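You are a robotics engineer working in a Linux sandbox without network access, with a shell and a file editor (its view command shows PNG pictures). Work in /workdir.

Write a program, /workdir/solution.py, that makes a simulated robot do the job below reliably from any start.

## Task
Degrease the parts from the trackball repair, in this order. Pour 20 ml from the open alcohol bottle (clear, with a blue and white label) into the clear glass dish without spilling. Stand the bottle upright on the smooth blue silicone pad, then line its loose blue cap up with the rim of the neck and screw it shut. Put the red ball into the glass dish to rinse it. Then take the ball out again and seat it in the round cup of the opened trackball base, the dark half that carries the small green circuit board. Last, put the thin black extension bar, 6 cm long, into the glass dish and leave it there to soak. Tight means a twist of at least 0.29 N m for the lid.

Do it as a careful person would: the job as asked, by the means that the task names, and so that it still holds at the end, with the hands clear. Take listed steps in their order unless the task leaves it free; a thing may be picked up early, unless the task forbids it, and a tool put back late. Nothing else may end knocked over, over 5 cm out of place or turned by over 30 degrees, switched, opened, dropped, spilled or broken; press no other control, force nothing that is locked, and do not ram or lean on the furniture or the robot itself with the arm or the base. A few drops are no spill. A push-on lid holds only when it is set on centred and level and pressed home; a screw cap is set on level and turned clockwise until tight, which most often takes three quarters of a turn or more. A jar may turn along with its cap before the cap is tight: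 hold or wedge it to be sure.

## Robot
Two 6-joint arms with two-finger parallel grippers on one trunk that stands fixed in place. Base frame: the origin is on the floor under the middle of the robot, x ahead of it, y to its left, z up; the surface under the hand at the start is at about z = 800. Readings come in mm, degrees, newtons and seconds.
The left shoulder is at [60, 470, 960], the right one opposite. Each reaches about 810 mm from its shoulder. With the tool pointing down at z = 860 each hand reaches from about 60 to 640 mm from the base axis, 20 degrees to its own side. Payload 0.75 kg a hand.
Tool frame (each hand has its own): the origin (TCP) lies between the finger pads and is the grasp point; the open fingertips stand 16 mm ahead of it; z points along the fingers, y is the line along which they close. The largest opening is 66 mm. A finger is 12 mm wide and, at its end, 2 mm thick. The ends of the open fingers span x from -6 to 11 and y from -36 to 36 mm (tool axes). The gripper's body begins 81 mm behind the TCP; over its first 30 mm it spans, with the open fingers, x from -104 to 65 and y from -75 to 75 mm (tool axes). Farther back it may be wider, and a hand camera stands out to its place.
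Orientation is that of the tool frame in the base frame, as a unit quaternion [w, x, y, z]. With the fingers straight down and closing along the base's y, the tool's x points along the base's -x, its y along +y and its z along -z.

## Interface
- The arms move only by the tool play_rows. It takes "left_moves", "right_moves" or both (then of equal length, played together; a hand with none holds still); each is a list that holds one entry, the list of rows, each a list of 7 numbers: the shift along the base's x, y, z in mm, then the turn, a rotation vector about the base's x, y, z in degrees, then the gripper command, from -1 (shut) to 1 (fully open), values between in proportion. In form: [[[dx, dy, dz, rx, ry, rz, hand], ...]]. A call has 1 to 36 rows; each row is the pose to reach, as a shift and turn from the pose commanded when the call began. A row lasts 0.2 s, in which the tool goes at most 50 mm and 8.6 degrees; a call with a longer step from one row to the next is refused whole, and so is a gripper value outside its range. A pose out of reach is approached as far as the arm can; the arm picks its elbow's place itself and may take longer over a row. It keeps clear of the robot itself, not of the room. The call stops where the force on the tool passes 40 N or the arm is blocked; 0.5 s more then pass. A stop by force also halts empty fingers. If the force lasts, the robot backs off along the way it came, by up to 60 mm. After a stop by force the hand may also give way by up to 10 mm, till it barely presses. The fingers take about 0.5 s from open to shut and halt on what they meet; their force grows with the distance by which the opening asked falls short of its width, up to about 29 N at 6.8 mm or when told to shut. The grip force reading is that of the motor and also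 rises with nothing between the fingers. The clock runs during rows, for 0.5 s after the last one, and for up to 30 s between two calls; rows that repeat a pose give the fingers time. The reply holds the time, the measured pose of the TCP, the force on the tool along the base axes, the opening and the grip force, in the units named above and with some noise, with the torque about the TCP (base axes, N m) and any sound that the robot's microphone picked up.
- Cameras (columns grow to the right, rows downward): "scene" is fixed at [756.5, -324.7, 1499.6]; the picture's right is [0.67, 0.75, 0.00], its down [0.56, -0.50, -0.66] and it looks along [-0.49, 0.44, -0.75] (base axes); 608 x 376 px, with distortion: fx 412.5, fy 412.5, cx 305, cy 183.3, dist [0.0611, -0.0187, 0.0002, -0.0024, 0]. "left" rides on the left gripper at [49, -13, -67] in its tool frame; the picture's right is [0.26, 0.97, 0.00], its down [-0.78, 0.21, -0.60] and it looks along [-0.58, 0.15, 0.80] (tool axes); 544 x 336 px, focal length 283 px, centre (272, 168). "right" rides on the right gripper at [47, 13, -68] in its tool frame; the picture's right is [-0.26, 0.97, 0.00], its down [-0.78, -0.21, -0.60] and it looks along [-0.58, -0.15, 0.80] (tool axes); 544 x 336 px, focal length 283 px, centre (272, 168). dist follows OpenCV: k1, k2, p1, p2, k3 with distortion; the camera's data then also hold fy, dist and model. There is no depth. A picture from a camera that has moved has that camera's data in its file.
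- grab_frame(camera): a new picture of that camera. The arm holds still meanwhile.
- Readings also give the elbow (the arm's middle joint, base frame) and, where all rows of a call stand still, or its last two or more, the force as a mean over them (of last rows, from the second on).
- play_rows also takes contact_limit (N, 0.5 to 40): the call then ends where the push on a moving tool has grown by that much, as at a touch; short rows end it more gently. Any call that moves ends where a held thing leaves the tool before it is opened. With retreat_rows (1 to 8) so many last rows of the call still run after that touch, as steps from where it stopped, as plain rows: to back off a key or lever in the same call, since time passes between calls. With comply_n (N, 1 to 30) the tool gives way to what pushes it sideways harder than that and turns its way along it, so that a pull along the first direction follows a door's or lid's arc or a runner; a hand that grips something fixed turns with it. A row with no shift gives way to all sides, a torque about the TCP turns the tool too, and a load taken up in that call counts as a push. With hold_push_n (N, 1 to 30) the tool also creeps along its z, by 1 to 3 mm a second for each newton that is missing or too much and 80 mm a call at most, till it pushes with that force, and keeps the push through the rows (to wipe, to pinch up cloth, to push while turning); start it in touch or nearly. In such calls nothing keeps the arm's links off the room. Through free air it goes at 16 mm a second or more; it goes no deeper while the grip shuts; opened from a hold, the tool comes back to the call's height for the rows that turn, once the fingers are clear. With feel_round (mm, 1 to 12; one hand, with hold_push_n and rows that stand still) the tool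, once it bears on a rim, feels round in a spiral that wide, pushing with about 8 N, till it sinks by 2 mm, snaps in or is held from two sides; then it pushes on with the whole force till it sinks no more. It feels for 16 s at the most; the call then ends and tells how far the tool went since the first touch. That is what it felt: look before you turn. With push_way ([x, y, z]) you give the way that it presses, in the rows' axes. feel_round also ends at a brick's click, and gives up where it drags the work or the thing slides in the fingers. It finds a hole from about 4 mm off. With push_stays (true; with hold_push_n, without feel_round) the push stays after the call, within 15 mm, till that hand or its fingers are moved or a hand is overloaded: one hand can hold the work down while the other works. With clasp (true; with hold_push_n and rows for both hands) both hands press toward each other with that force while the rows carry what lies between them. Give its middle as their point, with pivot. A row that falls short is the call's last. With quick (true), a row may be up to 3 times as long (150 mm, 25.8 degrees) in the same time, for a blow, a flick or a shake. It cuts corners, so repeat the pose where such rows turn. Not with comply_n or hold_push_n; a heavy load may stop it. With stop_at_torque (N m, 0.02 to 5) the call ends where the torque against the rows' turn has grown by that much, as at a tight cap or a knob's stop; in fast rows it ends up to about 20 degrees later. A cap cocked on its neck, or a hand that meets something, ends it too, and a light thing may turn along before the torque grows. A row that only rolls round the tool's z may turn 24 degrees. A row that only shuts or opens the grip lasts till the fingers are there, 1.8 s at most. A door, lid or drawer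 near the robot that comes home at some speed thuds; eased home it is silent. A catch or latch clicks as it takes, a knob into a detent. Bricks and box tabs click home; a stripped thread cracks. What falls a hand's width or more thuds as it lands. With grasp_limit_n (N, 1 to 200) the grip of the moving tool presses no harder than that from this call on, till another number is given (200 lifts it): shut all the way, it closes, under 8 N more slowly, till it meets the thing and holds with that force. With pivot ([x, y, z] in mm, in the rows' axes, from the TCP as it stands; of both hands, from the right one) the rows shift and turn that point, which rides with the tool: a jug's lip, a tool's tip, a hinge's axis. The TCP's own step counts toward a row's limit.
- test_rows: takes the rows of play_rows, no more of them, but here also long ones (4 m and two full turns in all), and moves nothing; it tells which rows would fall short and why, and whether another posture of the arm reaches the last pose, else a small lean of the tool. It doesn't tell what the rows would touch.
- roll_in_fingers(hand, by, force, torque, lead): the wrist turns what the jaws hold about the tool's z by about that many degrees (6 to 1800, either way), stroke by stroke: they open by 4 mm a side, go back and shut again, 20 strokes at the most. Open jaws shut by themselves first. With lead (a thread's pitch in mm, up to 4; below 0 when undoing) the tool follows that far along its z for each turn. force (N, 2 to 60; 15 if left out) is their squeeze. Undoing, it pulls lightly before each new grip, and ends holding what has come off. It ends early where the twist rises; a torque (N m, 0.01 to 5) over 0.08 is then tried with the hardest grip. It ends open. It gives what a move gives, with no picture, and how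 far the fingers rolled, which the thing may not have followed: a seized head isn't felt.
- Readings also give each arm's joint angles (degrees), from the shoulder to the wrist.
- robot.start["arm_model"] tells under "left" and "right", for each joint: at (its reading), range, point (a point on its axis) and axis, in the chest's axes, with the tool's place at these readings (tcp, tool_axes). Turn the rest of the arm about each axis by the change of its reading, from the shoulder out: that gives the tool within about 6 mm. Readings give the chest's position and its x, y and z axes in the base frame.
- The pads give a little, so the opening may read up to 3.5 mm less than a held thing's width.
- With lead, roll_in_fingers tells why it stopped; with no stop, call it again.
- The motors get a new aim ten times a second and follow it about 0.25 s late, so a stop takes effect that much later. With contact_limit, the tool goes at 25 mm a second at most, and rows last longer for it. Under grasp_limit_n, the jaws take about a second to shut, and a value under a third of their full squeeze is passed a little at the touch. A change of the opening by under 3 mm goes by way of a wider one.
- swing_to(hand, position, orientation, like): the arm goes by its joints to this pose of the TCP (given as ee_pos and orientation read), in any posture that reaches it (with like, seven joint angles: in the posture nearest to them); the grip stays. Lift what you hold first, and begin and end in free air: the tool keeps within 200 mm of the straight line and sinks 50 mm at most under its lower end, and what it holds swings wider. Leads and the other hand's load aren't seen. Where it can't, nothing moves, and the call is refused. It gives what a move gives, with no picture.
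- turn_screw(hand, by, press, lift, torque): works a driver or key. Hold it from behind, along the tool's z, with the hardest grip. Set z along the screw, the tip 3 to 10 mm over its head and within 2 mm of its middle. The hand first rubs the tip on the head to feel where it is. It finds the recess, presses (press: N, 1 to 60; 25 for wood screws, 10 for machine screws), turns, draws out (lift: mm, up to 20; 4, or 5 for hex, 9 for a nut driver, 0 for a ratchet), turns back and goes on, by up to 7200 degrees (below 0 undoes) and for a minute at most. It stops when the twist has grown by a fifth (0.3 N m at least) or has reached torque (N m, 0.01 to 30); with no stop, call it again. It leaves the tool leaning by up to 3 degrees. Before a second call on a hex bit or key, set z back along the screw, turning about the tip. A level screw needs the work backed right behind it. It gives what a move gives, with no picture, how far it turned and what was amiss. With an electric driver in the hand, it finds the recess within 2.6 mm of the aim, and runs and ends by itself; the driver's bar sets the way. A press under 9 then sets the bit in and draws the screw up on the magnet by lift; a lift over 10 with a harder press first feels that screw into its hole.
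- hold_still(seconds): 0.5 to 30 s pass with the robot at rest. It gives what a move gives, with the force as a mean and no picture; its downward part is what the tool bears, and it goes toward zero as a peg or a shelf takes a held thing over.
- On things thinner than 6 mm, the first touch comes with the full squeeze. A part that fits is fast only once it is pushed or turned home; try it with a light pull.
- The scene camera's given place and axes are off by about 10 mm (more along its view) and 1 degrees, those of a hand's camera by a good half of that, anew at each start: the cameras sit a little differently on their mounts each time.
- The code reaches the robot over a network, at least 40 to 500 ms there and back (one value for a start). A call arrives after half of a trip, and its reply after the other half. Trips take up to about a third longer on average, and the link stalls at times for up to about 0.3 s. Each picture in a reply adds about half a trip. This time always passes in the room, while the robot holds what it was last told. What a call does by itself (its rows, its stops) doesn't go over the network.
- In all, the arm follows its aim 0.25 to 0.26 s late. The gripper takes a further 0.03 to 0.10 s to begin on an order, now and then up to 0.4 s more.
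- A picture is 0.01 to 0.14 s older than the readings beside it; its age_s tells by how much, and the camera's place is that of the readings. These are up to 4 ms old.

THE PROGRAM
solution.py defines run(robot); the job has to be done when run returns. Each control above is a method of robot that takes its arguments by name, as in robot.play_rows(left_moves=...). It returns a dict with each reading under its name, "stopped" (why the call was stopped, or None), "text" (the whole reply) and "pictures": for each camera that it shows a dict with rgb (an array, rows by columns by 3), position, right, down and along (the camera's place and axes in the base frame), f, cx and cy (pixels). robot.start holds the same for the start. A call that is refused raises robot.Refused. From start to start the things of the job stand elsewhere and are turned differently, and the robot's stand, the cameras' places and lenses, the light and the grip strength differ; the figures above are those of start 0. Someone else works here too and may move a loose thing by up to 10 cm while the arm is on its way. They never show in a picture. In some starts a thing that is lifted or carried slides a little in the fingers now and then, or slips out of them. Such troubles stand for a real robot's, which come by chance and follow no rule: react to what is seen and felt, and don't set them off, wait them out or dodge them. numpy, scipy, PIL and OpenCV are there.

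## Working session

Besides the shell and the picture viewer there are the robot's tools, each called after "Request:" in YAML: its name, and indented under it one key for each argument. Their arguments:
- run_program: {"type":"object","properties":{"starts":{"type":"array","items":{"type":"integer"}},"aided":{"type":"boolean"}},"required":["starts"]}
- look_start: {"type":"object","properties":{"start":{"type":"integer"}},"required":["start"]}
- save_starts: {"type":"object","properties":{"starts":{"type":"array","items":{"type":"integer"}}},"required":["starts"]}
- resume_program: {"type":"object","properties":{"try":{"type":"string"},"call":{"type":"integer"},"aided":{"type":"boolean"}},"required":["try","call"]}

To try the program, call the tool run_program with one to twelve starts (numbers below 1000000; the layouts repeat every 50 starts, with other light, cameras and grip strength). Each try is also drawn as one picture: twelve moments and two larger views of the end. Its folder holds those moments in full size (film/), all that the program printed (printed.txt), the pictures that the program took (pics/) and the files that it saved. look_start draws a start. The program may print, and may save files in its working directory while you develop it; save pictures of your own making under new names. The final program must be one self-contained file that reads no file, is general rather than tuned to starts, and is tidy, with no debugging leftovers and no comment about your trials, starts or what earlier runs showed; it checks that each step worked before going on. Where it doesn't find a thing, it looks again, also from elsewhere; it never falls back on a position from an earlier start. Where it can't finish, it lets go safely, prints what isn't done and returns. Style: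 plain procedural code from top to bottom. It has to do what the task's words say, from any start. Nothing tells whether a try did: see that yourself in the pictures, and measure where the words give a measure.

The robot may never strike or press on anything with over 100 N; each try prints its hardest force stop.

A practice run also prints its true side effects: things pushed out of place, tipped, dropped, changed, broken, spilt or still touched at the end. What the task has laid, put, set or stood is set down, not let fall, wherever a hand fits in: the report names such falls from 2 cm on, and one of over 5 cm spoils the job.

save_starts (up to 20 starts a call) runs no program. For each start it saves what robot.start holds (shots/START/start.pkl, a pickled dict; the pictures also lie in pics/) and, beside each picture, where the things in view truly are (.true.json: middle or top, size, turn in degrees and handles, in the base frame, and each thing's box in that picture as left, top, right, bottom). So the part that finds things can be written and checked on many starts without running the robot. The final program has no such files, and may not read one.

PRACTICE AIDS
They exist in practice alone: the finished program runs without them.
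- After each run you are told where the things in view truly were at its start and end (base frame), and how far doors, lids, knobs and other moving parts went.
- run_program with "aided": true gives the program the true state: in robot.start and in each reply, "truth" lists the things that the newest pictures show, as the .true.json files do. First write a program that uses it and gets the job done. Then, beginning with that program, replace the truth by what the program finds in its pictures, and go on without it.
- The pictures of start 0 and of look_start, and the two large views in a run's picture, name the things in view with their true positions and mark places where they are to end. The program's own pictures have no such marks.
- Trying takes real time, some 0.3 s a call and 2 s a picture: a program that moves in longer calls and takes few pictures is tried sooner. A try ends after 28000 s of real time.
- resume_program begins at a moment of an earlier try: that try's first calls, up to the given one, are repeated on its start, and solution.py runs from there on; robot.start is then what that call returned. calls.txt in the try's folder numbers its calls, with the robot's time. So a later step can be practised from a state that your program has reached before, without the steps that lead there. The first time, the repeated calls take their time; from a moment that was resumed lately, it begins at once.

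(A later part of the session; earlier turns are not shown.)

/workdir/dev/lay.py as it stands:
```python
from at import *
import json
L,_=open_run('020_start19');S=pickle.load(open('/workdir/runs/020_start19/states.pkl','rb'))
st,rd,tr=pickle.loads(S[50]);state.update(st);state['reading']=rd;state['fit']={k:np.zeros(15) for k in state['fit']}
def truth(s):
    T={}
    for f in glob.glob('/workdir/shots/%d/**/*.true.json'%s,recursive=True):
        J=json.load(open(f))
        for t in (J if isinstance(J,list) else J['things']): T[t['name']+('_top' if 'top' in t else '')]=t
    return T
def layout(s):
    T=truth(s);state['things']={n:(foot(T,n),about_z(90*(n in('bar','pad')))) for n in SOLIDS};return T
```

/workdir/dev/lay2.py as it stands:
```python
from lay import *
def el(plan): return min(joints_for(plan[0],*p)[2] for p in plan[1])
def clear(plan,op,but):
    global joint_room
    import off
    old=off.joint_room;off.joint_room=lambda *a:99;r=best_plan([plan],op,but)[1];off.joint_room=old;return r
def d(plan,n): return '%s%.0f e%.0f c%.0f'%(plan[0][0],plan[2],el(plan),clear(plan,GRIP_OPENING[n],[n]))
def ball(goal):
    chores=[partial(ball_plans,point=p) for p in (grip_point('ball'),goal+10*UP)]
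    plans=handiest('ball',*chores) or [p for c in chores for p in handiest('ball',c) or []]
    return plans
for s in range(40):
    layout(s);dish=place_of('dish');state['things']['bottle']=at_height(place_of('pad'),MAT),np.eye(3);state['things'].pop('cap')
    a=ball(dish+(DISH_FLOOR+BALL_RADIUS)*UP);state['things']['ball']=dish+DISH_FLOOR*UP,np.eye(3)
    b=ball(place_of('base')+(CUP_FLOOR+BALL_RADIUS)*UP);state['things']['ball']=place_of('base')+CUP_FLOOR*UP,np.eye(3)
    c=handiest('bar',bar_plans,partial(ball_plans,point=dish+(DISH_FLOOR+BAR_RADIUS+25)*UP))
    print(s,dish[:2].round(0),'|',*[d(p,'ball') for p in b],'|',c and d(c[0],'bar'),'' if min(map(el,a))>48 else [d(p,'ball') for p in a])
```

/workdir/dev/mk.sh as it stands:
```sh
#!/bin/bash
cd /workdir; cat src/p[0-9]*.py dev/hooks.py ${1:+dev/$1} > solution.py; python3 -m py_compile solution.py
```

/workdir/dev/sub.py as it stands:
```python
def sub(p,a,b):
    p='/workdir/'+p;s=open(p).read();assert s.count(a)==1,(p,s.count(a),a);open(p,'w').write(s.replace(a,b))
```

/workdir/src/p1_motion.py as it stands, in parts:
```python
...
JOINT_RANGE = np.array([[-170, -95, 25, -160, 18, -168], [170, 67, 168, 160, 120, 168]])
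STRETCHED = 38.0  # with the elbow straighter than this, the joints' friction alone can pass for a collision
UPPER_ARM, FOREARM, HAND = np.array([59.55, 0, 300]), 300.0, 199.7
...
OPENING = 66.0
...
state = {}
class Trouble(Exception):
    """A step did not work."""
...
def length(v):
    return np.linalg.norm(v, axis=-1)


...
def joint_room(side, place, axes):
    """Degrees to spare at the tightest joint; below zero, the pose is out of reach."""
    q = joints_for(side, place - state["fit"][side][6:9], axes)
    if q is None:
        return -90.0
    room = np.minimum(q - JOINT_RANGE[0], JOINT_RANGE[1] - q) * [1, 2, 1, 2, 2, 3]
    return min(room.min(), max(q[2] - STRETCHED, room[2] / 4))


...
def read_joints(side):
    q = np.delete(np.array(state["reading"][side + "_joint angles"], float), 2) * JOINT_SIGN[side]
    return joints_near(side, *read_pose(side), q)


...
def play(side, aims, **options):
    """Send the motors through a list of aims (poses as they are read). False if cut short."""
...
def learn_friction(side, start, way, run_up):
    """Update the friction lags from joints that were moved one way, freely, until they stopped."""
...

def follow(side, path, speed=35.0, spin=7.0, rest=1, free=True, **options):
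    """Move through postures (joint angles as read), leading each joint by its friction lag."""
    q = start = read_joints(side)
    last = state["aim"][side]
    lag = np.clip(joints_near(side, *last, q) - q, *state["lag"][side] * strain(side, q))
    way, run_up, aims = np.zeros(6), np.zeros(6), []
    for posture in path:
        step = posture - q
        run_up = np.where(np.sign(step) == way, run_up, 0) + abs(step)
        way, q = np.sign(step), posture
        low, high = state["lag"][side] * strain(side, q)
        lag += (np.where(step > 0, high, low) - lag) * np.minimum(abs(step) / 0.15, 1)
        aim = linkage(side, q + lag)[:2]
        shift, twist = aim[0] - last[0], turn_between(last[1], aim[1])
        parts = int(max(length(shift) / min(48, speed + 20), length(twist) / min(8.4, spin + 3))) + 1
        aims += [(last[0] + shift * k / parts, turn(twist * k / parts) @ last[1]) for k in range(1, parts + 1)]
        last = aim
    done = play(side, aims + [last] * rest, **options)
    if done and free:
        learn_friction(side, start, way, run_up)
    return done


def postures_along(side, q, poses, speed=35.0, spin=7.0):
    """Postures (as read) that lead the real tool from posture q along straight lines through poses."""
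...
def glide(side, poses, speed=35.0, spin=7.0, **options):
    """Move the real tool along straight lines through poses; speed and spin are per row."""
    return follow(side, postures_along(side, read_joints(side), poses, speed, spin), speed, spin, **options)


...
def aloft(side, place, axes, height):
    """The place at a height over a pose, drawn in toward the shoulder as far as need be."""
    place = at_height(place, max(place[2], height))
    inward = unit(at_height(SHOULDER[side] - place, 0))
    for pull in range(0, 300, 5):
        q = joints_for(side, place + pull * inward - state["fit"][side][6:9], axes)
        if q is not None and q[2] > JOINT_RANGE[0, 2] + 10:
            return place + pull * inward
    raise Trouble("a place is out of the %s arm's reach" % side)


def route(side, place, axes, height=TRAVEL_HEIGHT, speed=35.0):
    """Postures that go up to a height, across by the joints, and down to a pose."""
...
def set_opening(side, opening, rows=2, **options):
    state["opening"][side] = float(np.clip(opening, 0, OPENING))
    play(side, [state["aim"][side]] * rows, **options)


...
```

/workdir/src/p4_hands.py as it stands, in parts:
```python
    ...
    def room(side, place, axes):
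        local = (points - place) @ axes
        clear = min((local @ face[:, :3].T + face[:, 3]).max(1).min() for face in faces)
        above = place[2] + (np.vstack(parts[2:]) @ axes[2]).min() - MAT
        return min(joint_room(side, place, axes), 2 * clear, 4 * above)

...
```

```bash
cd /workdir/dev && grep -l 'hand_over' ../runs/*/out.txt; python - <<'EOF'
from sub import sub
sub('src/p1_motion.py','max(q[2] - STRETCHED, room[2] / 4)','max(2 * (q[2] - STRETCHED), room[2] / 4)')
sub('src/p1_motion.py','STRETCHED = 38.0','STRETCHED = 39.0')
sub('src/p1_motion.py','q[2] > JOINT_RANGE[0, 2] + 10:','q[2] > STRETCHED + 10:')
sub('src/p1_motion.py','''def follow(side, path, speed=35.0, spin=7.0, rest=1, free=True, **options):
    """Move through postures (joint angles as read), leading each joint by its friction lag."""
''','''def follow(side, path, speed=35.0, spin=7.0, free=True, resumes=5):
    """Move through postures (joint angles as read), leading each joint by its friction lag."""
''')
sub('src/p1_motion.py','''    done = play(side, aims + [last] * rest, **options)
    if done and free:
        learn_friction(side, start, way, run_up)
    return done
''','''    if play(side, aims + [last]):
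        if free:
            learn_friction(side, start, way, run_up)
    elif resumes and stopped_by_friction(side):
        nearest = length(np.array(path) - read_joints(side)).argmin()
        follow(side, path[nearest:], speed, spin, free, resumes - 1)
    else:
        raise Trouble("the %s arm was stopped" % side)
''')
EOF
cd ..; grep -n 'glide(\|follow(\|rest=\|\*\*options\|set_opening(.*,.*,' src/*.py
```

```text
../runs/023_start20/out.txt
src/p1_motion.py:171:def play(side, aims, **options):
src/p1_motion.py:178:        reply = order("play_rows", **{side + "_moves": [rows]}, **options)
src/p1_motion.py:204:def follow(side, path, speed=35.0, spin=7.0, free=True, resumes=5):
src/p1_motion.py:226:        follow(side, path[nearest:], speed, spin, free, resumes - 1)
src/p1_motion.py:247:def glide(side, poses, speed=35.0, spin=7.0, **options):
src/p1_motion.py:249:    return follow(side, postures_along(side, read_joints(side), poses, speed, spin), speed, spin, **options)
src/p1_motion.py:252:def move(side, poses, speed=20.0, spin=5.0, **options):
src/p1_motion.py:253:    if not glide(side, poses, speed, spin, **options):
src/p1_motion.py:295:    if not follow(side, route(side, place, axes, height, speed), speed):
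src/p1_motion.py:313:def set_opening(side, opening, rows=2, **options):
src/p1_motion.py:315:    play(side, [state["aim"][side]] * rows, **options)
src/p7_parts.py:188:            set_opening(side, max(state["opening"][side], gap(side) + 15))
```

```bash
cd /workdir/dev && python - <<'EOF'
from sub import sub
P='src/p1_motion.py'
sub(P,'def play(side, aims, **options):','def play(side, aims):')
sub(P,'[rows]}, **options)','[rows]})')
sub(P,'''def glide(side, poses, speed=35.0, spin=7.0, **options):
    """Move the real tool along straight lines through poses; speed and spin are per row."""
    return follow(side, postures_along(side, read_joints(side), poses, speed, spin), speed, spin, **options)


def move(side, poses, speed=20.0, spin=5.0, **options):
    if not glide(side, poses, speed, spin, **options):
        raise Trouble("the %s arm was stopped" % side)
''','''def move(side, poses, speed=20.0, spin=5.0, free=True):
    """Move the real tool along straight lines through poses; speed and spin are per row."""
    follow(side, postures_along(side, read_joints(side), poses, speed, spin), speed, spin, free)
''')
sub(P,'''    if not follow(side, route(side, place, axes, height, speed), speed):
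        raise Trouble("the %s arm was stopped on its way" % side)
''','''    follow(side, route(side, place, axes, height, speed), speed)
''')
sub(P,'''def set_opening(side, opening, rows=2, **options):
    state["opening"][side] = float(np.clip(opening, 0, OPENING))
    play(side, [state["aim"][side]] * rows, **options)
''','''def set_opening(side, opening):
    state["opening"][side] = float(np.clip(opening, 0, OPENING))
    if not any(play(side, [state["aim"][side]] * 2) for _ in range(3)):
        raise Trouble("the %s fingers were stopped" % side)
''')
sub(P,'''def play(side, aims):''','''def stopped_by_friction(side):
    return "force" in (state["reading"]["stopped"] or "") and read_joints(side)[2] < STRETCHED + 16


def play(side, aims):''')
EOF
grep -n 'glide' hooks.py; python lay2.py > /tmp/after.txt; cut -d'|' -f1- /tmp/after.txt | awk '{printf "%s   ", $0; if (NR%2==0) print ""}'; ./mk.sh; grep -h '!!' ../runs/0[12]*/out.txt | cut -c6-150 | sed 's/[0-9]\+//g' | sort | uniq -c
```

```text
45:    p=np.array(p,float);glide(side,[(p,R)],speed,spin,**kw);where(side,p,R,tag)
0 [400. -87.] | l28 e56 c9 l35 e54 c19 | r35 e47 c24    1 [ 396. -123.] | r0 e81 c16 r41 e50 c20 | r25 e48 c24    
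2 [ 348. -249.] | r0 e114 c18 r41 e50 c20 | r25 e48 c24    3 [ 391. -109.] | l28 e49 c10 l28 e57 c19 | r45 e46 c24    
4 [ 376. -146.] | l35 e48 c7 l35 e54 c19 | r35 e47 c24    5 [ 319. -145.] | l28 e49 c8 l35 e54 c19 | r35 e47 c24    
6 [ 374. -172.] | l41 e45 c5 l35 e54 c19 | r35 e47 c24    7 [ 352. -186.] | r0 e103 c16 r41 e50 c20 | r25 e48 c24    
8 [429. -80.] | l28 e51 c9 l35 e54 c19 | r35 e47 c24    9 [ 362. -157.] | l35 e45 c8 l35 e54 c19 | r35 e47 c24    
10 [ 312. -120.] | l20 e47 c11 l35 e54 c19 | r35 e47 c24    11 [ 361. -143.] | l35 e53 c7 l35 e54 c19 | r35 e47 c24    
12 [ 401. -136.] | r0 e83 c16 r41 e50 c20 | r25 e48 c24    13 [ 381. -140.] | l35 e49 c6 l35 e54 c19 | r35 e47 c24    
14 [ 348. -110.] | l28 e48 c9 l35 e54 c19 | r35 e47 c24    15 [440. -90.] | l35 e56 c8 l35 e54 c19 | r35 e47 c24    
16 [ 381. -149.] | l35 e45 c6 l35 e54 c19 | r35 e47 c24    17 [ 391. -173.] | r0 e93 c18 r41 e50 c20 | r25 e48 c24    
18 [310. -46.] | l10 e60 c16 l28 e57 c19 | r45 e46 c24    19 [447. -60.] | l28 e55 c9 l35 e54 c19 | r35 e47 c24 ['r0 e68 c24', 'r0 e47 c24']   
20 [ 388. -176.] | l41 e38 c5 l28 e57 c19 | r45 e46 c24    21 [391. -49.] | l20 e53 c12 l28 e57 c19 | r45 e46 c24    
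22 [ 326. -118.] | l20 e45 c11 l35 e54 c19 | r35 e47 c24    23 [439. -66.] | l28 e55 c10 l35 e54 c19 | r35 e47 c24    
24 [ 407. -133.] | r0 e81 c16 r41 e50 c20 | r25 e48 c24    25 [ 407. -271.] | r0 e105 c19 r41 e50 c20 | r25 e48 c24    
26 [ 335. -159.] | l35 e51 c7 l35 e54 c19 | r35 e47 c24    27 [ 317. -129.] | l28 e46 c9 l35 e54 c19 | r35 e47 c24    
28 [ 377. -134.] | l35 e53 c6 l35 e54 c19 | r35 e47 c24    29 [392. -69.] | l20 e52 c13 l35 e54 c19 | r35 e47 c24    
30 [ 370. -107.] | l28 e55 c9 l35 e54 c19 | r35 e47 c24    31 [418. -94.] | l28 e48 c8 l35 e54 c19 | r35 e47 c24    
32 [ 383. -261.] | r0 e108 c17 r41 e50 c20 | r25 e48 c24    33 [ 339. -142.] | l28 e45 c9 l35 e54 c19 | r35 e47 c24    
34 [ 347. -185.] | r0 e104 c16 r41 e50 c20 | r25 e48 c24    35 [ 324. -120.] | l20 e44 c11 l35 e54 c19 | r35 e47 c24    
36 [341. -85.] | l20 e50 c12 l35 e54 c19 | r35 e47 c24    37 [ 369. -148.] | l35 e49 c7 l28 e57 c19 | r45 e46 c24    
38 [ 297. -116.] | l20 e52 c12 l35 e54 c19 | r35 e47 c24    39 [413. -33.] | l20 e54 c14 l28 e57 c19 | r45 e46 c24 ['r0 e55 c24', 'r0 e48 c24']   
      1  play_rows  {'heard': 'thud'}
      1  play_rows  {'right hand out of reach, approached as far as the arm can': 'row  (row : the arm would meet the other arm; short by . mm an
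      1  play_rows  {'right hand out of reach, approached as far as the arm can': 'row  (row : the arm would meet the other arm; short by . mm and
     10  play_rows  {'right hand out of reach, approached as far as the arm can': 'row  (row : the arm would meet the other arm; short by . mm and 
      1  play_rows stopped in row  (left hand): the force on the tool passed its limit at  N (the readings are from after the stop) (hand on the ot
      1  play_rows stopped in row  (left hand): the held thing left the tool; the commanded pose is now the measured one {'stopped in row  (left hand
      1  play_rows stopped in row  (right hand): the arm was blocked (hand on the other arm); the commanded pose is now the measured one {'stopped in
      1  play_rows stopped in row  (right hand): the held thing left the tool; the commanded pose is now the measured one {'stopped in row  (right h
```

```bash
cd /workdir/dev && python - <<'EOF'
from sub import sub
sub('src/p1_motion.py','''    return "force" in (state["reading"]["stopped"] or "") and read_joints(side)[2] < STRETCHED + 16
''','''    reason = state["reading"]["stopped"] or ""
    return "force" in reason and "other arm" not in reason and read_joints(side)[2] < STRETCHED + 16
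''')
sub('dev/hooks.py','glide(side','move(side')
EOF
./mk.sh; cat ../runs/029_start100/printed.txt; awk '{printf "%s:%s ", $1, substr($4,1,1)}' ../runs/029_start100/calls.txt | cut -c200-1200; ls ../runs/029_start100/pics | tr '\n' ' ' | cut -c1-2500
```

```text
Poured 23.0 ml.
The job is done.
p 43:p 44:g 45:p 46:s 47:g 48:p 49:p 50:g 51:p 52:p 53:g 54:p 55:s 56:p 57:p 58:g 59:p 60:s 61:p 62:p 63:g 64:p 65:p 66:g 67:p 68:p 69:g 70:p 71:p 72:g 73:p 74:g 75:p 76:p 77:p 78:g 79:p 80:p 81:p 82:g 83:g 84:g 85:p 86:g 87:g 88:p 89:g 90:g 91:p 92:g 93:p 94:g 95:p 96:g 97:p 98:g 99:p 100:g 101:p 102:g 103:p 104:g 105:p 106:g 107:p 108:g 109:p 110:g 111:p 112:g 113:p 114:g 115:p 116:g 117:p 118:g 119:p 120:g 121:p 122:g 123:p 124:g 125:p 126:g 127:p 128:g 129:p 130:p 131:s 132:p 133:p 134:g 135:g 136:p 137:p 138:p 139:p 140:p 141:p 142:p 143:p 144:p 145:g 146:p 147:s 148:p 149:p 150:g 151:p 152:s 153:p 154:p 155:g 156:p 157:p 158:g 159:p 160:p 161:g 162:p 163:g 164:p 165:s 166:p 167:p 168:g 169:p 170:p 171:g 172:p 173:g 174:p 175:p 176:p 177:p 178:p 179:g 180:p 181:p 182:p 183:g 184:p 185:g 186:p 187:p 188:p 189:p 190:g 191:g 192:p 193:p 194:p 195:p 196:p 197:p 198:p 199:p 200:g 201:g 202:p 203:p 204:p 205:p 206:p 207:p 208:p 209:p 210:p 211:p 212:p 213:p 214:p 215:p 216:p 217:p 218:p 
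000_left.json 000_left.png 000_right.json 000_right.png 000_scene.json 000_scene.png 007_left.json 007_left.png 010_left.json 010_left.png 012_left.json 012_left.png 016_left.json 016_left.png 019_left.json 019_left.png 021_left.json 021_left.png 024_left.json 024_left.png 026_left.json 026_left.png 030_left.json 030_left.png 035_right.json 035_right.png 038_right.json 038_right.png 040_right.json 040_right.png 044_right.json 044_right.png 047_right.json 047_right.png 049_right.json 049_right.png 052_right.json 052_right.png 054_right.json 054_right.png 058_right.json 058_right.png 062_scene.json 062_scene.png 066_right.json 066_right.png 069_right.json 069_right.png 075_left.json 075_left.png 081_right.json 081_right.png 085_right.json 085_right.png 088_right.json 088_right.png 092_right.json 092_right.png 094_right.json 094_right.png 099_right.json 099_right.png 104_left.json 104_left.png 105_right.json 105_right.png 106_left.json 106_left.png 109_right.json 109_right.png 110_left.json 110_left.png 112_right.json 112_right.png 113_left.json 113_left.png 115_left.json 115_left.png 117_left.json 117_left.png 119_left.json 119_left.png 121_left.json 121_left.png 124_left.json 124_left.png 126_left.json 126_left.png 128_left.json 128_left.png 130_left.json 130_left.png 132_left.json 132_left.png 134_left.json 134_left.png 136_left.json 136_left.png 138_left.json 138_left.png 140_left.json 140_left.png 143_left.json 143_left.png 145_left.json 145_left.png 147_left.json 147_left.png 149_left.json 149_left.png 151_left.json 151_left.png 153_left.json 153_left.png 160_right.json 160_right.png 161_right.json 161_right.png 172_right.json 172_right.png 178_left.json 178_left.png 184_right.json 184_right.png 187_right.json 187_right.png 190_right.json 190_right.png 192_right.json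 192_right.png 198_left.json 198_left.png 201_left.json 201_left.png 204_left.json 204_left.png 210_left.json 210_left.png 215_right.json 215_right.png 217_right.json 217_right.png 222_left.json 222_left.png 223_left.json 223_left.png 233_left.json 233_left.png 234_left.json 234_left.png 302_right.json 302_right.png 304_right.json 304_right.png 307_right.json 307_right.png 311_right.json 311_right.png 314_right.json 314_right.png 316_right.json 316_right.png 321_right.json 321_right.png 323_right.json 323_right.png 334_right.json 334_right.png 337_right.json 337_right.png 342_right.json 342_right.png 346_right.json 346_right.png 351_left.json 351_left.png 354_left.json 354_left.png 359_left.
```

Request:
run_program:
  starts: [104,120,106,113,116,125,103,139]
  aided: true

```text
start 104: the program ran to its end; ended at 782 s after 379 calls; force stops 0; side effects: none; picture: runs/031_start104/film.png
truly, at the start (base frame, mm): alcohol bottle middle [296.0, -36.0, 854.0], turned 4.0 degrees; glass dish middle [376.0, -146.0, 811.0], turned 64.0 degrees; blue silicone pad top [420.0, 150.0, 803.0], turned -90.0 degrees; red trackball ball middle [500.0, -190.0, 824.0], turned -90.0 degrees; trackball's ball cup top [591.0, 45.0, 807.0], turned -90.0 degrees; black extension bar middle [558.0, -50.0, 807.0], turned -90.0 degrees; blue silicone pad middle [420.0, 150.0, 801.0], turned -90.0 degrees; small white dish middle [500.0, -190.0, 810.0], turned -90.0 degrees; battery test button middle [512.0, -250.0, 819.0], slid to -0.0 (shut 0.0, open 2.0); lid middle [460.0, 20.0, 808.0], turned -90.0 degrees; battery tester middle [550.0, -250.0, 816.0], turned -90.0 degrees; cooling fan rotor middle [560.0, -390.0, 810.0], turned to -0.0 degrees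 (shut 0.0, open 360.0); small cooling fan middle [560.0, -390.0, 809.0], turned -90.0 degrees; grey and purple screwdriver middle [645.0, -84.0, 814.0], turned 97.0 degrees; trackball base middle [614.0, 29.0, 814.0], turned -90.0 degrees; steel screw dish middle [665.0, -285.0, 809.0], turned -90.0 degrees
truly, at the end (base frame, mm): alcohol bottle middle [407.0, 128.0, 857.0], turned 2.0 degrees; glass dish middle [376.0, -146.0, 811.0], turned 64.0 degrees; blue silicone pad top [420.0, 150.0, 803.0], turned -90.0 degrees; red trackball ball middle [591.0, 45.0, 824.0], turned -54.0 degrees; trackball's ball cup top [591.0, 45.0, 807.0], turned -90.0 degrees; black extension bar middle [378.0, -146.0, 808.0], turned -73.0 degrees; lid middle [407.0, 128.0, 907.0], turned -54.0 degrees; battery test button middle [512.0, -250.0, 819.0], slid to -0.0 (shut 0.0, open 2.0); blue silicone pad middle [420.0, 150.0, 801.0], turned -90.0 degrees; cooling fan rotor middle [560.0, -390.0, 810.0], turned to -0.0 degrees (shut 0.0, open 360.0); small cooling fan middle [560.0, -390.0, 809.0], turned -90.0 degrees; small white dish middle [500.0, -190.0, 810.0], turned -90.0 degrees; charge button middle [540.0, -550.0, 825.0], slid to -0.0 (shut 0.0, open 2.0); battery tester middle [550.0, -250.0, 816.0], turned -90.0 degrees; battery charger middle [570.0, -530.0, 819.0], turned -90.0 degrees
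truly, parts that move: battery test button slides from 0 (shut) to 2 (open) mm: -0 at the start, -0 to -0 on the way, -0 at the end; cooling fan rotor turns from 0 (shut) to 360 (open) degrees: -0 at the start, -0 to -0 on the way, -0 at the end; crocodile clip jaw turns from 0 (shut) to 24 (open) degrees: -0 at the start, -0 to -0 on the way, -0 at the end; charge button slides from 0 (shut) to 2 (open) mm: -0 at the start, -0 to -0 on the way, -0 at the end; scroll wheel turns from 0 (shut) to 360 (open) degrees: 0 at the start, 0 to 0 on the way, 0 at the end; battery tester contact slides from 0 (shut) to 3 (open) mm: -0 at the start, -0 to -0 on the way, -0 at the end; button board screw turns from 0 (shut) to 360 (open) degrees: 360 at the start, 360 to 360 on the way, 360 at the end; red tactile button slides from 0 (shut) to 0 (open) mm: -0 at the start, -0 to -0 on the way, -0 at the end
Poured 21.3 ml.
The job is done.

start 120: the program ran to its end; ended at 650 s after 352 calls; force stops 0; side effects: none; picture: runs/031_start120/film.png
truly, at the start (base frame, mm): alcohol bottle middle [324.0, 168.0, 854.0], turned 163.0 degrees; glass dish middle [388.0, -176.0, 811.0], turned -90.0 degrees; blue silicone pad top [420.0, 200.0, 803.0], turned -90.0 degrees; red trackball ball middle [500.0, -140.0, 824.0], turned -90.0 degrees; trackball's ball cup top [591.0, 95.0, 807.0], turned -90.0 degrees; black extension bar middle [558.0, 0.0, 807.0], turned -90.0 degrees; blue silicone pad middle [420.0, 200.0, 801.0], turned -90.0 degrees; lid middle [460.0, 70.0, 808.0], turned -90.0 degrees; small white dish middle [500.0, -140.0, 810.0], turned -90.0 degrees; battery test button middle [512.0, -200.0, 819.0], slid to -0.0 (shut 0.0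, open 2.0); trackball base middle [614.0, 79.0, 814.0], turned -90.0 degrees; green grid mat middle [651.0, 149.0, 801.0], turned -90.0 degrees; battery tester middle [550.0, -200.0, 816.0], turned -90.0 degrees; crocodile clip jaw middle [685.0, 197.0, 816.0], turned to -0.0 degrees (shut 0.0, open 24.0); steel crocodile clip middle [685.0, 200.0, 813.0], turned -90.0 degrees; scroll wheel middle [702.0, 118.0, 821.0], turned to 0.0 degrees (shut 0.0, open 360.0)
truly, at the end (base frame, mm): alcohol bottle middle [410.0, 178.0, 857.0], turned 147.0 degrees; glass dish middle [389.0, -175.0, 811.0], turned -90.0 degrees; red trackball ball middle [591.0, 95.0, 824.0], turned -58.0 degrees; trackball's ball cup top [591.0, 95.0, 807.0], turned -90.0 degrees; black extension bar middle [388.0, -178.0, 808.0], turned -78.0 degrees; lid middle [410.0, 178.0, 907.0], turned 12.0 degrees; blue silicone pad middle [421.0, 200.0, 801.0], turned -90.0 degrees; battery test button middle [512.0, -200.0, 819.0], slid to -0.0 (shut 0.0, open 2.0); cooling fan rotor middle [560.0, -340.0, 810.0], turned to -0.0 degrees (shut 0.0, open 360.0); small cooling fan middle [560.0, -340.0, 809.0], turned -90.0 degrees; battery charger middle [570.0, -480.0, 819.0], turned -90.0 degrees; small white dish middle [500.0, -140.0, 810.0], turned -90.0 degrees; battery tester middle [550.0, -200.0, 816.0], turned -90.0 degrees
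truly, parts that move: battery test button slides from 0 (shut) to 2 (open) mm: -0 at the start, -0 to -0 on the way, -0 at the end; crocodile clip jaw turns from 0 (shut) to 24 (open) degrees: -0 at the start, -0 to -0 on the way, -0 at the end; scroll wheel turns from 0 (shut) to 360 (open) degrees: 0 at the start, 0 to 0 on the way, 0 at the end; cooling fan rotor turns from 0 (shut) to 360 (open) degrees: -0 at the start, -0 to -0 on the way, -0 at the end; battery tester contact slides from 0 (shut) to 3 (open) mm: -0 at the start, -0 to -0 on the way, -0 at the end; charge button slides from 0 (shut) to 2 (open) mm: -0 at the start, -0 to -0 on the way, -0 at the end; button board screw turns from 0 (shut) to 360 (open) degrees: 360 at the start, 360 to 360 on the way, 360 at the end; red tactile button slides from 0 (shut) to 0 (open) mm: -0 at the start, -0 to -0 on the way, -0 at the end
Poured 20.0 ml.
The job is done.

start 106: the program ran to its end; ended at 679 s after 360 calls; force stops 0; side effects: dip dish was pushed out of place; alcohol is still touched; alcohol/cap is still touched; picture: runs/031_start106/film.png
truly, at the start (base frame, mm): alcohol bottle middle [357.0, -22.0, 854.0], turned -71.0 degrees; glass dish middle [374.0, -172.0, 811.0], turned -58.0 degrees; blue silicone pad top [420.0, 150.0, 803.0], turned -90.0 degrees; red trackball ball middle [500.0, -190.0, 824.0], turned -90.0 degrees; trackball's ball cup top [591.0, 45.0, 807.0], turned -90.0 degrees; black extension bar middle [558.0, -50.0, 807.0], turned -90.0 degrees; blue silicone pad middle [420.0, 150.0, 801.0], turned -90.0 degrees; small white dish middle [500.0, -190.0, 810.0], turned -90.0 degrees; battery test button middle [512.0, -250.0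, 819.0], slid to -0.0 (shut 0.0, open 2.0); battery tester contact middle [548.0, -250.0, 828.0], slid to -0.0 (shut 0.0, open 3.0); lid middle [460.0, 20.0, 808.0], turned -90.0 degrees; battery tester middle [550.0, -250.0, 816.0], turned -90.0 degrees; cooling fan rotor middle [560.0, -390.0, 810.0], turned to -0.0 degrees (shut 0.0, open 360.0); small cooling fan middle [560.0, -390.0, 809.0], turned -90.0 degrees; grey and purple screwdriver middle [645.0, -84.0, 814.0], turned 97.0 degrees; trackball base middle [614.0, 29.0, 814.0], turned -90.0 degrees
truly, at the end (base frame, mm): alcohol bottle middle [414.0, 125.0, 857.0], turned -74.0 degrees; glass dish middle [434.0, -123.0, 811.0], turned -43.0 degrees; blue silicone pad top [423.0, 150.0, 803.0], turned -89.0 degrees; red trackball ball middle [500.0, -190.0, 824.0], turned -90.0 degrees; trackball's ball cup top [591.0, 45.0, 807.0], turned -90.0 degrees; black extension bar middle [558.0, -50.0, 807.0], turned -90.0 degrees; lid middle [243.0, 375.0, 1048.0], turned -133.0 degrees; blue silicone pad middle [423.0, 150.0, 801.0], turned -89.0 degrees; trackball base middle [614.0, 29.0, 814.0], turned -90.0 degrees; green grid mat middle [651.0, 99.0, 801.0], turned -90.0 degrees; crocodile clip jaw middle [685.0, 147.0, 816.0], turned to -0.0 degrees (shut 0.0, open 24.0); small nut socket middle [685.0, 178.0, 815.0], turned -90.0 degrees; 3.2 mm cross screwdriver bit middle [702.0, 130.0, 815.0], turned -90.0 degrees; 1.9 mm cross screwdriver bit middle [702.0, 138.0, 815.0], turned -90.0 degrees; 2.7 mm cross screwdriver bit middle [702.0, 145.0, 815.0], turned -90.0 degrees; scroll wheel middle [702.0, 68.0, 821.0], turned to 0.0 degrees (shut 0.0, open 360.0)
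truly, parts that move: battery test button slides from 0 (shut) to 2 (open) mm: -0 at the start, -0 to -0 on the way, -0 at the end; battery tester contact slides from 0 (shut) to 3 (open) mm: -0 at the start, -0 to -0 on the way, -0 at the end; cooling fan rotor turns from 0 (shut) to 360 (open) degrees: -0 at the start, -0 to -0 on the way, -0 at the end; charge button slides from 0 (shut) to 2 (open) mm: -0 at the start, -0 to -0 on the way, -0 at the end; crocodile clip jaw turns from 0 (shut) to 24 (open) degrees: -0 at the start, -0 to -0 on the way, -0 at the end; scroll wheel turns from 0 (shut) to 360 (open) degrees: 0 at the start, 0 to 0 on the way, 0 at the end
Setback: the dish is no longer where it was.
Poured 20.0 ml.
Setback: the cap does not go onto the neck.
Setback: the cap does not go onto the neck.
Setback: no hand can get there.
Setback: no hand can get there.
Setback: no hand can get there.
Not done, because the cap does not go onto the neck: screw the cap shut; rinse the ball in the dish; seat the ball in the trackball's cup; leave the bar in the dish; take the hands clear.

start 113: the program ran to its end; ended at 715 s after 341 calls; force stops 0; side effects: none; picture: runs/031_start113/film.png
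truly, at the start (base frame, mm): alcohol bottle middle [312.0, 138.0, 854.0], turned 120.0 degrees; glass dish middle [381.0, -140.0, 811.0], turned -33.0 degrees; blue silicone pad top [420.0, 150.0, 803.0], turned -90.0 degrees; red trackball ball middle [500.0, -190.0, 824.0], turned -90.0 degrees; trackball's ball cup top [591.0, 45.0, 807.0], turned -90.0 degrees; black extension bar middle [558.0, -50.0, 807.0], turned -90.0 degrees; blue silicone pad middle [420.0, 150.0, 801.0], turned -90.0 degrees; lid middle [460.0, 20.0, 808.0], turned -90.0 degrees; small white dish middle [500.0, -190.0, 810.0], turned -90.0 degrees; trackball base middle [614.0, 29.0, 814.0], turned -90.0 degrees; battery test button middle [512.0, -250.0, 819.0], slid to -0.0 (shut 0.0, open 2.0); green grid mat middle [651.0, 99.0, 801.0], turned -90.0 degrees; crocodile clip jaw middle [685.0, 147.0, 816.0], turned to -0.0 degrees (shut 0.0, open 24.0); steel crocodile clip middle [685.0, 149.0, 813.0], turned -90.0 degrees; battery tester middle [550.0, -250.0, 816.0], turned -90.0 degrees; grey and purple screwdriver middle [645.0, -84.0, 814.0], turned 97.0 degrees
truly, at the end (base frame, mm): alcohol bottle middle [405.0, 129.0, 857.0], turned 108.0 degrees; glass dish middle [382.0, -139.0, 811.0], turned -33.0 degrees; blue silicone pad top [420.0, 150.0, 803.0], turned -90.0 degrees; red trackball ball middle [592.0, 44.0, 824.0], turned -52.0 degrees; trackball's ball cup top [592.0, 44.0, 807.0], turned -90.0 degrees; black extension bar middle [377.0, -143.0, 808.0], turned -74.0 degrees; lid middle [405.0, 129.0, 907.0], turned 85.0 degrees; battery test button middle [512.0, -250.0, 819.0], slid to -0.0 (shut 0.0, open 2.0); blue silicone pad middle [420.0, 150.0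, 801.0], turned -90.0 degrees; cooling fan rotor middle [560.0, -390.0, 810.0], turned to -0.0 degrees (shut 0.0, open 360.0); small cooling fan middle [560.0, -390.0, 809.0], turned -90.0 degrees; small white dish middle [500.0, -190.0, 810.0], turned -90.0 degrees; battery tester middle [550.0, -250.0, 816.0], turned -90.0 degrees
truly, parts that move: battery test button slides from 0 (shut) to 2 (open) mm: -0 at the start, -0 to -0 on the way, -0 at the end; crocodile clip jaw turns from 0 (shut) to 24 (open) degrees: -0 at the start, -0 to -0 on the way, -0 at the end; cooling fan rotor turns from 0 (shut) to 360 (open) degrees: -0 at the start, -0 to -0 on the way, -0 at the end; scroll wheel turns from 0 (shut) to 360 (open) degrees: 0 at the start, 0 to 0 on the way, 0 at the end; battery tester contact slides from 0 (shut) to 3 (open) mm: -0 at the start, -0 to -0 on the way, -0 at the end; button board screw turns from 0 (shut) to 360 (open) degrees: 360 at the start, 360 to 360 on the way, 360 at the end; red tactile button slides from 0 (shut) to 0 (open) mm: -0 at the start, -0 to -0 on the way, -0 at the end; near board screw turns from 0 (shut) to 360 (open) degrees: 360 at the start, 360 to 360 on the way, 360 at the end
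Poured 20.2 ml.
The job is done.

start 116: the program ran to its end; ended at 658 s after 363 calls; force stops 0; side effects: none; picture: runs/031_start116/film.png
truly, at the start (base frame, mm): alcohol bottle middle [384.0, 23.0, 854.0], turned -126.0 degrees; glass dish middle [381.0, -149.0, 811.0], turned -125.0 degrees; blue silicone pad top [420.0, 150.0, 803.0], turned -90.0 degrees; red trackball ball middle [500.0, -190.0, 824.0], turned -90.0 degrees; trackball's ball cup top [591.0, 45.0, 807.0], turned -90.0 degrees; black extension bar middle [558.0, -50.0, 807.0], turned -90.0 degrees; blue silicone pad middle [420.0, 150.0, 801.0], turned -90.0 degrees; lid middle [460.0, 20.0, 808.0], turned -90.0 degrees; small white dish middle [500.0, -190.0, 810.0], turned -90.0 degrees; battery test button middle [512.0, -250.0, 819.0], slid to -0.0 (shut 0.0, open 2.0); battery tester middle [550.0, -250.0, 816.0], turned -90.0 degrees; trackball base middle [614.0, 29.0, 814.0], turned -90.0 degrees; green grid mat middle [651.0, 99.0, 801.0], turned -90.0 degrees; grey and purple screwdriver middle [645.0, -84.0, 814.0], turned 97.0 degrees; small cooling fan middle [560.0, -390.0, 809.0], turned -90.0 degrees; scroll wheel middle [702.0, 68.0, 821.0], turned to 0.0 degrees (shut 0.0, open 360.0)
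truly, at the end (base frame, mm): alcohol bottle middle [406.0, 128.0, 857.0], turned -128.0 degrees; glass dish middle [384.0, -147.0, 811.0], turned -125.0 degrees; blue silicone pad top [420.0, 150.0, 803.0], turned -90.0 degrees; red trackball ball middle [592.0, 50.0, 824.0], turned -56.0 degrees; trackball's ball cup top [592.0, 50.0, 807.0], turned -92.0 degrees; black extension bar middle [381.0, -148.0, 808.0], turned -75.0 degrees; lid middle [406.0, 128.0, 907.0], turned -53.0 degrees; battery test button middle [512.0, -250.0, 819.0], slid to -0.0 (shut 0.0, open 2.0); blue silicone pad middle [420.0, 150.0, 801.0], turned -90.0 degrees; cooling fan rotor middle [560.0, -390.0, 810.0], turned to -0.0 degrees (shut 0.0, open 360.0); small cooling fan middle [560.0, -390.0, 809.0], turned -90.0 degrees; small white dish middle [500.0, -190.0, 810.0], turned -90.0 degrees; battery tester middle [550.0, -250.0, 816.0], turned -90.0 degrees
truly, parts that move: battery test button slides from 0 (shut) to 2 (open) mm: -0 at the start, -0 to -0 on the way, -0 at the end; scroll wheel turns from 0 (shut) to 360 (open) degrees: 0 at the start, 0 to 0 on the way, 0 at the end; crocodile clip jaw turns from 0 (shut) to 24 (open) degrees: -0 at the start, -0 to -0 on the way, -0 at the end; battery tester contact slides from 0 (shut) to 3 (open) mm: -0 at the start, -0 to -0 on the way, -0 at the end; cooling fan rotor turns from 0 (shut) to 360 (open) degrees: -0 at the start, -0 to -0 on the way, -0 at the end; button board screw turns from 0 (shut) to 360 (open) degrees: 360 at the start, 360 to 360 on the way, 360 at the end; red tactile button slides from 0 (shut) to 0 (open) mm: -0 at the start, -0 to -0 on the way, -0 at the end; near board screw turns from 0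 (shut) to 360 (open) degrees: 360 at the start, 360 to 360 on the way, 360 at the end
Poured 21.3 ml.
The job is done.

start 125: the program ran to its end; ended at 620 s after 358 calls; force stops 0; side effects: none; picture: runs/031_start125/film.png
truly, at the start (base frame, mm): alcohol bottle middle [335.0, -146.0, 854.0], turned 143.0 degrees; glass dish middle [407.0, -271.0, 811.0], turned -91.0 degrees; blue silicone pad top [420.0, 100.0, 803.0], turned -90.0 degrees; red trackball ball middle [500.0, -240.0, 824.0], turned -90.0 degrees; trackball's ball cup top [591.0, -5.0, 807.0], turned -90.0 degrees; black extension bar middle [558.0, -100.0, 807.0], turned -90.0 degrees; blue silicone pad middle [420.0, 100.0, 801.0], turned -90.0 degrees; lid middle [460.0, -30.0, 808.0], turned -90.0 degrees; battery test button middle [512.0, -300.0, 819.0], slid to -0.0 (shut 0.0, open 2.0); small white dish middle [500.0, -240.0, 810.0], turned -90.0 degrees; battery tester middle [550.0, -300.0, 816.0], turned -90.0 degrees; trackball base middle [614.0, -21.0, 814.0], turned -90.0 degrees; green grid mat middle [651.0, 49.0, 801.0], turned -90.0 degrees; cooling fan rotor middle [560.0, -440.0, 810.0], turned to -0.0 degrees (shut 0.0, open 360.0)
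truly, at the end (base frame, mm): alcohol bottle middle [411.0, 90.0, 857.0], turned 151.0 degrees; glass dish middle [406.0, -276.0, 811.0], turned -90.0 degrees; blue silicone pad top [420.0, 100.0, 803.0], turned -90.0 degrees; red trackball ball middle [589.0, -3.0, 824.0], turned -92.0 degrees; trackball's ball cup top [589.0, -3.0, 807.0], turned -92.0 degrees; black extension bar middle [399.0, -273.0, 808.0], turned -89.0 degrees; lid middle [411.0, 90.0, 907.0], turned -23.0 degrees; battery test button middle [512.0, -300.0, 819.0], slid to -0.0 (shut 0.0, open 2.0); small white dish middle [500.0, -240.0, 810.0], turned -90.0 degrees; battery tester middle [550.0, -300.0, 816.0], turned -90.0 degrees; cooling fan rotor middle [560.0, -440.0, 810.0], turned to -0.0 degrees (shut 0.0, open 360.0); small cooling fan middle [560.0, -440.0, 809.0], turned -90.0 degrees; blue silicone pad middle [420.0, 100.0, 801.0], turned -90.0 degrees
truly, parts that move: battery test button slides from 0 (shut) to 2 (open) mm: -0 at the start, -0 to -0 on the way, -0 at the end; cooling fan rotor turns from 0 (shut) to 360 (open) degrees: -0 at the start, -0 to -0 on the way, -0 at the end; crocodile clip jaw turns from 0 (shut) to 24 (open) degrees: -0 at the start, -0 to -0 on the way, -0 at the end; scroll wheel turns from 0 (shut) to 360 (open) degrees: 0 at the start, 0 to 0 on the way, 0 at the end; battery tester contact slides from 0 (shut) to 3 (open) mm: -0 at the start, -0 to -0 on the way, -0 at the end; button board screw turns from 0 (shut) to 360 (open) degrees: 360 at the start, 360 to 360 on the way, 360 at the end; near board screw turns from 0 (shut) to 360 (open) degrees: 360 at the start, 360 to 360 on the way, 360 at the end; red tactile button slides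 from 0 (shut) to 0 (open) mm: -0 at the start, -0 to -0 on the way, -0 at the end
Poured 21.1 ml.
The job is done.

start 103: the program ran to its end; ended at 704 s after 347 calls; force stops 0; side effects: none; picture: runs/031_start103/film.png
truly, at the start (base frame, mm): alcohol bottle middle [254.0, 117.0, 854.0], turned -110.0 degrees; glass dish middle [391.0, -109.0, 811.0], turned 12.0 degrees; blue silicone pad top [420.0, 200.0, 803.0], turned -90.0 degrees; red trackball ball middle [500.0, -140.0, 824.0], turned -90.0 degrees; trackball's ball cup top [591.0, 95.0, 807.0], turned -90.0 degrees; black extension bar middle [558.0, 0.0, 807.0], turned -90.0 degrees; small white dish middle [500.0, -140.0, 810.0], turned -90.0 degrees; battery test button middle [512.0, -200.0, 819.0], slid to -0.0 (shut 0.0, open 2.0); lid middle [460.0, 70.0, 808.0], turned -90.0 degrees; battery tester middle [550.0, -200.0, 816.0], turned -90.0 degrees; blue silicone pad middle [420.0, 200.0, 801.0], turned -90.0 degrees; grey and purple screwdriver middle [645.0, -34.0, 814.0], turned 97.0 degrees; trackball base middle [614.0, 79.0, 814.0], turned -90.0 degrees; cooling fan rotor middle [560.0, -340.0, 810.0], turned to -0.0 degrees (shut 0.0, open 360.0); small cooling fan middle [560.0, -340.0, 809.0], turned -90.0 degrees; steel screw dish middle [665.0, -235.0, 809.0], turned -90.0 degrees
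truly, at the end (base frame, mm): alcohol bottle middle [407.0, 177.0, 857.0], turned -142.0 degrees; glass dish middle [391.0, -109.0, 811.0], turned 12.0 degrees; blue silicone pad top [420.0, 200.0, 803.0], turned -90.0 degrees; red trackball ball middle [592.0, 99.0, 824.0], turned -57.0 degrees; trackball's ball cup top [592.0, 99.0, 807.0], turned -92.0 degrees; black extension bar middle [393.0, -109.0, 808.0], turned -73.0 degrees; lid middle [407.0, 177.0, 907.0], turned 26.0 degrees; blue silicone pad middle [420.0, 200.0, 801.0], turned -90.0 degrees; charge button middle [540.0, -500.0, 825.0], slid to -0.0 (shut 0.0, open 2.0); battery test button middle [512.0, -200.0, 819.0], slid to -0.0 (shut 0.0, open 2.0); cooling fan rotor middle [560.0, -340.0, 810.0], turned to -0.0 degrees (shut 0.0, open 360.0); small cooling fan middle [560.0, -340.0, 809.0], turned -90.0 degrees; battery charger middle [570.0, -480.0, 819.0], turned -90.0 degrees; rechargeable battery middle [516.0, -600.0, 811.0], turned -90.0 degrees; small white dish middle [500.0, -140.0, 810.0], turned -90.0 degrees; battery tester middle [550.0, -200.0, 816.0], turned -90.0 degrees
truly, parts that move: battery test button slides from 0 (shut) to 2 (open) mm: -0 at the start, -0 to -0 on the way, -0 at the end; cooling fan rotor turns from 0 (shut) to 360 (open) degrees: -0 at the start, -0 to -0 on the way, -0 at the end; charge button slides from 0 (shut) to 2 (open) mm: -0 at the start, -0 to -0 on the way, -0 at the end; scroll wheel turns from 0 (shut) to 360 (open) degrees: 0 at the start, 0 to 0 on the way, 0 at the end; battery tester contact slides from 0 (shut) to 3 (open) mm: -0 at the start, -0 to -0 on the way, -0 at the end; crocodile clip jaw turns from 0 (shut) to 24 (open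) degrees: -0 at the start, -0 to -0 on the way, -0 at the end; button board screw turns from 0 (shut) to 360 (open) degrees: 360 at the start, 360 to 360 on the way, 360 at the end; red tactile button slides from 0 (shut) to 0 (open) mm: -0 at the start, -0 to -0 on the way, -0 at the end
Poured 19.7 ml.
The job is done.

start 139: the program ran to its end; ended at 649 s after 325 calls; force stops 0; side effects: none; picture: runs/031_start139/film.png
truly, at the start (base frame, mm): alcohol bottle middle [298.0, -3.0, 854.0], turned 117.0 degrees; glass dish middle [413.0, -33.0, 811.0], turned 157.0 degrees; blue silicone pad top [420.0, 200.0, 803.0], turned -90.0 degrees; red trackball ball middle [500.0, -140.0, 824.0], turned -90.0 degrees; trackball's ball cup top [591.0, 95.0, 807.0], turned -90.0 degrees; black extension bar middle [558.0, 0.0, 807.0], turned -90.0 degrees; small white dish middle [500.0, -140.0, 810.0], turned -90.0 degrees; lid middle [460.0, 70.0, 808.0], turned -90.0 degrees; blue silicone pad middle [420.0, 200.0, 801.0], turned -90.0 degrees; battery test button middle [512.0, -200.0, 819.0], slid to -0.0 (shut 0.0, open 2.0); battery tester middle [550.0, -200.0, 816.0], turned -90.0 degrees; grey and purple screwdriver middle [645.0, -34.0, 814.0], turned 97.0 degrees; trackball base middle [614.0, 79.0, 814.0], turned -90.0 degrees
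truly, at the end (base frame, mm): alcohol bottle middle [414.0, 189.0, 857.0], turned 106.0 degrees; glass dish middle [413.0, -33.0, 811.0], turned 157.0 degrees; blue silicone pad top [420.0, 200.0, 803.0], turned -90.0 degrees; red trackball ball middle [500.0, -140.0, 824.0], turned -90.0 degrees; trackball's ball cup top [591.0, 95.0, 807.0], turned -90.0 degrees; black extension bar middle [558.0, 0.0, 807.0], turned -90.0 degrees; blue silicone pad middle [420.0, 200.0, 801.0], turned -90.0 degrees; charge button middle [540.0, -500.0, 825.0], slid to -0.0 (shut 0.0, open 2.0); battery test button middle [512.0, -200.0, 819.0], slid to -0.0 (shut 0.0, open 2.0); cooling fan rotor middle [560.0, -340.0, 810.0], turned to -0.0 degrees (shut 0.0, open 360.0); small cooling fan middle [560.0, -340.0, 809.0], turned -90.0 degrees; battery charger middle [570.0, -480.0, 819.0], turned -90.0 degrees; rechargeable battery middle [516.0, -600.0, 811.0], turned -90.0 degrees; small white dish middle [500.0, -140.0, 810.0], turned -90.0 degrees; battery tester middle [550.0, -200.0, 816.0], turned -90.0 degrees; rechargeable battery middle [538.0, -600.0, 811.0], turned -90.0 degrees
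truly, parts that move: battery test button slides from 0 (shut) to 2 (open) mm: -0 at the start, -0 to -0 on the way, -0 at the end; charge button slides from 0 (shut) to 2 (open) mm: -0 at the start, -0 to -0 on the way, -0 at the end; cooling fan rotor turns from 0 (shut) to 360 (open) degrees: -0 at the start, -0 to -0 on the way, -0 at the end; scroll wheel turns from 0 (shut) to 360 (open) degrees: 0 at the start, 0 to 0 on the way, 0 at the end; battery tester contact slides from 0 (shut) to 3 (open) mm: -0 at the start, -0 to -0 on the way, -0 at the end; crocodile clip jaw turns from 0 (shut) to 24 (open) degrees: -0 at the start, -0 to -0 on the way, -0 at the end
Poured 20.5 ml.
Setback: no hand can get there.
Setback: no hand can get there.
Setback: no hand can get there.
Setback: no hand can get there.
Setback: no hand can get there.
Not done, because no hand can get there: screw the cap shut; rinse the ball in the dish; seat the ball in the trackball's cup; leave the bar in the dish; take the hands clear.
```

```bash
cd /workdir/dev && python s.py 031; echo; sed -n '/screw_cap/,$p' ../runs/031_start139/out.txt | head -24 | cut -c1-200
```

```text
== 031_start103 Poured 19.7 ml. The job is done.  79.02 kin 79.01
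   moved: 294 carry trackball base [0 3 0]
== 031_start104 Poured 21.3 ml. The job is done.  79.35 kin 78.60
== 031_start106 Poured 20.0 ml. Not done, because the cap does not go onto the neck: s 79.32 kin 79.41
   TROUBLE 81 tip_out the dish is no longer where it was <= fit 81 dish l moved [0.7 0.5 0.1] sup 0.09 vis 0.88 err [-13.2 15.6 -0.5] T 0
   TROUBLE 269 set_cap_on the cap does not go onto the neck <= fit 259 neck l moved [-0.1 0.2 0.0] sup 0.40 vis 0.70 err [5.2 1.8 -0.7] T 1
   TROUBLE 360 stand_bottle no hand can get there <= room 0.0 None choose stand_bottle
   repeats [('set_cap_on the cap does not go', 2), ('stand_bottle no hand can get t', 3)]
   moved: 52 measure_fill glass dish [29 45  0]; 53 measure_fill glass dish [11 17  0]; 79 tip_out glass dish [ 20 -13   0]; 347 set_cap_on blue silicone pad [3 0 0]
== 031_start113 Poured 20.2 ml. The job is done.  80.11 kin 81.58
== 031_start116 Poured 21.3 ml. The job is done.  79.14 kin 78.90
   moved: 308 carry trackball base [0 4 0]; 347 carry glass dish [3 2 0]
== 031_start120 Poured 20.0 ml. The job is done.  79.33 kin 79.41
== 031_start125 Poured 21.1 ml. The job is done.  79.24 kin 78.75
   moved: 307 carry trackball base [-2  2  0]; 344 carry glass dish [ 0 -4  0]
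== 031_start139 Poured 20.5 ml. Not done, because no hand can get there: screw the cap 80.60 kin 79.73
   TROUBLE 164 steady_bottle no hand can get there <= room 0.0 None choose steady_bottle
   repeats [('steady_bottle no hand can get ', 5)]

> 142 280.3 screw_cap
> 142 280.3 cap_on_bottle
  search 145 bottle 1 0.20[417 189] 0.20[379 99] 0.19[383 49] 0.18[335 135] 0.15[335 85] 0.14[359 169]
  fit 145 bottle r [417.2 189.3 856.1] moved [0.1 -0.0 0.6] tilt 0.0 sup 0.34 vis 1.00 err [3.2 0.3 -0.9] T 0
  fit 145 bottle r [377.8 100.5 855.5] moved [-1.3 1.1 0.0] tilt 0.0 sup 0.09 vis 1.00 err [-36.2 -88.5 -1.5] T 0
  fit 145 bottle r [383.7 49.6 855.3] moved [0.6 0.3 -0.2] tilt 0.0 sup 0.07 vis 0.88 err [-30.3 -139.4 -1.7] T 0
  fit 145 bottle r [334.7 133.2 855.2] moved [-0.4 -2.2 -0.3] tilt 0.0 sup 0.03 vis 1.00 err [-79.3 -55.8 -1.8] T 0
  fit 145 bottle r [335.3 86.1 855.8] moved [0.1 0.7 0.3] tilt 0.0 sup 0.10 vis 0.85 err [-78.7 -102.9 -1.2] T 0
  fit 147 bottle r [417.0 189.3 855.8] moved [-0.2 -0.1 -0.3] tilt 0.0 sup 0.43 vis 1.00 err [3.0 0.3 -1.2] T 0
> 147 287.3 take_cap
  search 152 cap 1 0.99[460 66] 0.62[472 128] 0.55[380 188] 0.45[414 210] 0.45[440 128] 0.43[400 160]
  fit 152 cap l [463.4 71.2 807.8] moved [3.4 5.2 -0.2] tilt 0.0 sup 0.58 vis 1.00 err [3.4 1.2 -0.2] T 0
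> grasp left cap lean 8 swing 0
  fit 155 cap l [463.4 70.6 807.3] moved [-0.0 -0.6 -0.4] tilt 0.0 sup 0.88 vis 1.00 err [3.4 0.6 -0.7] T 0
  fit 157 cap l [463.8 70.6 807.1] moved [0.4 0.0 -0.3] tilt 0.0 sup 0.92 vis 1.00 err [3.8 0.6 -0.9] T 0
  @ 159  left [462.2 72.8 817.8] err [-0.1 0.4 -1.8] [0.2 0.2 -0.1] q [-45 47 64 1 63 1] lag [-0.23 -0.12 -0.46 0.40 0.03 -0.39] F [-4.5 4.3 6.3] M [-0.11 -0.06 0.01] gap 26.2
    cap[461 71 808]/0/-91.0
  fit 163 cap l [466.5 70.0 825.0] moved [1.3 0.4 -0.6] tilt 2.2 sup 0.88 vis 0.56 err [4.5 -0.0 -2.0] T 0
> 164 324.8 steady_bottle
  room 0.0 None choose steady_bottle
  TROUBLE 164 steady_bottle no hand can get there
  TROUBLE 164 screw_cap no hand can get there
> 164 324.8 clear_hands
> 168 330.5 put_back left
```

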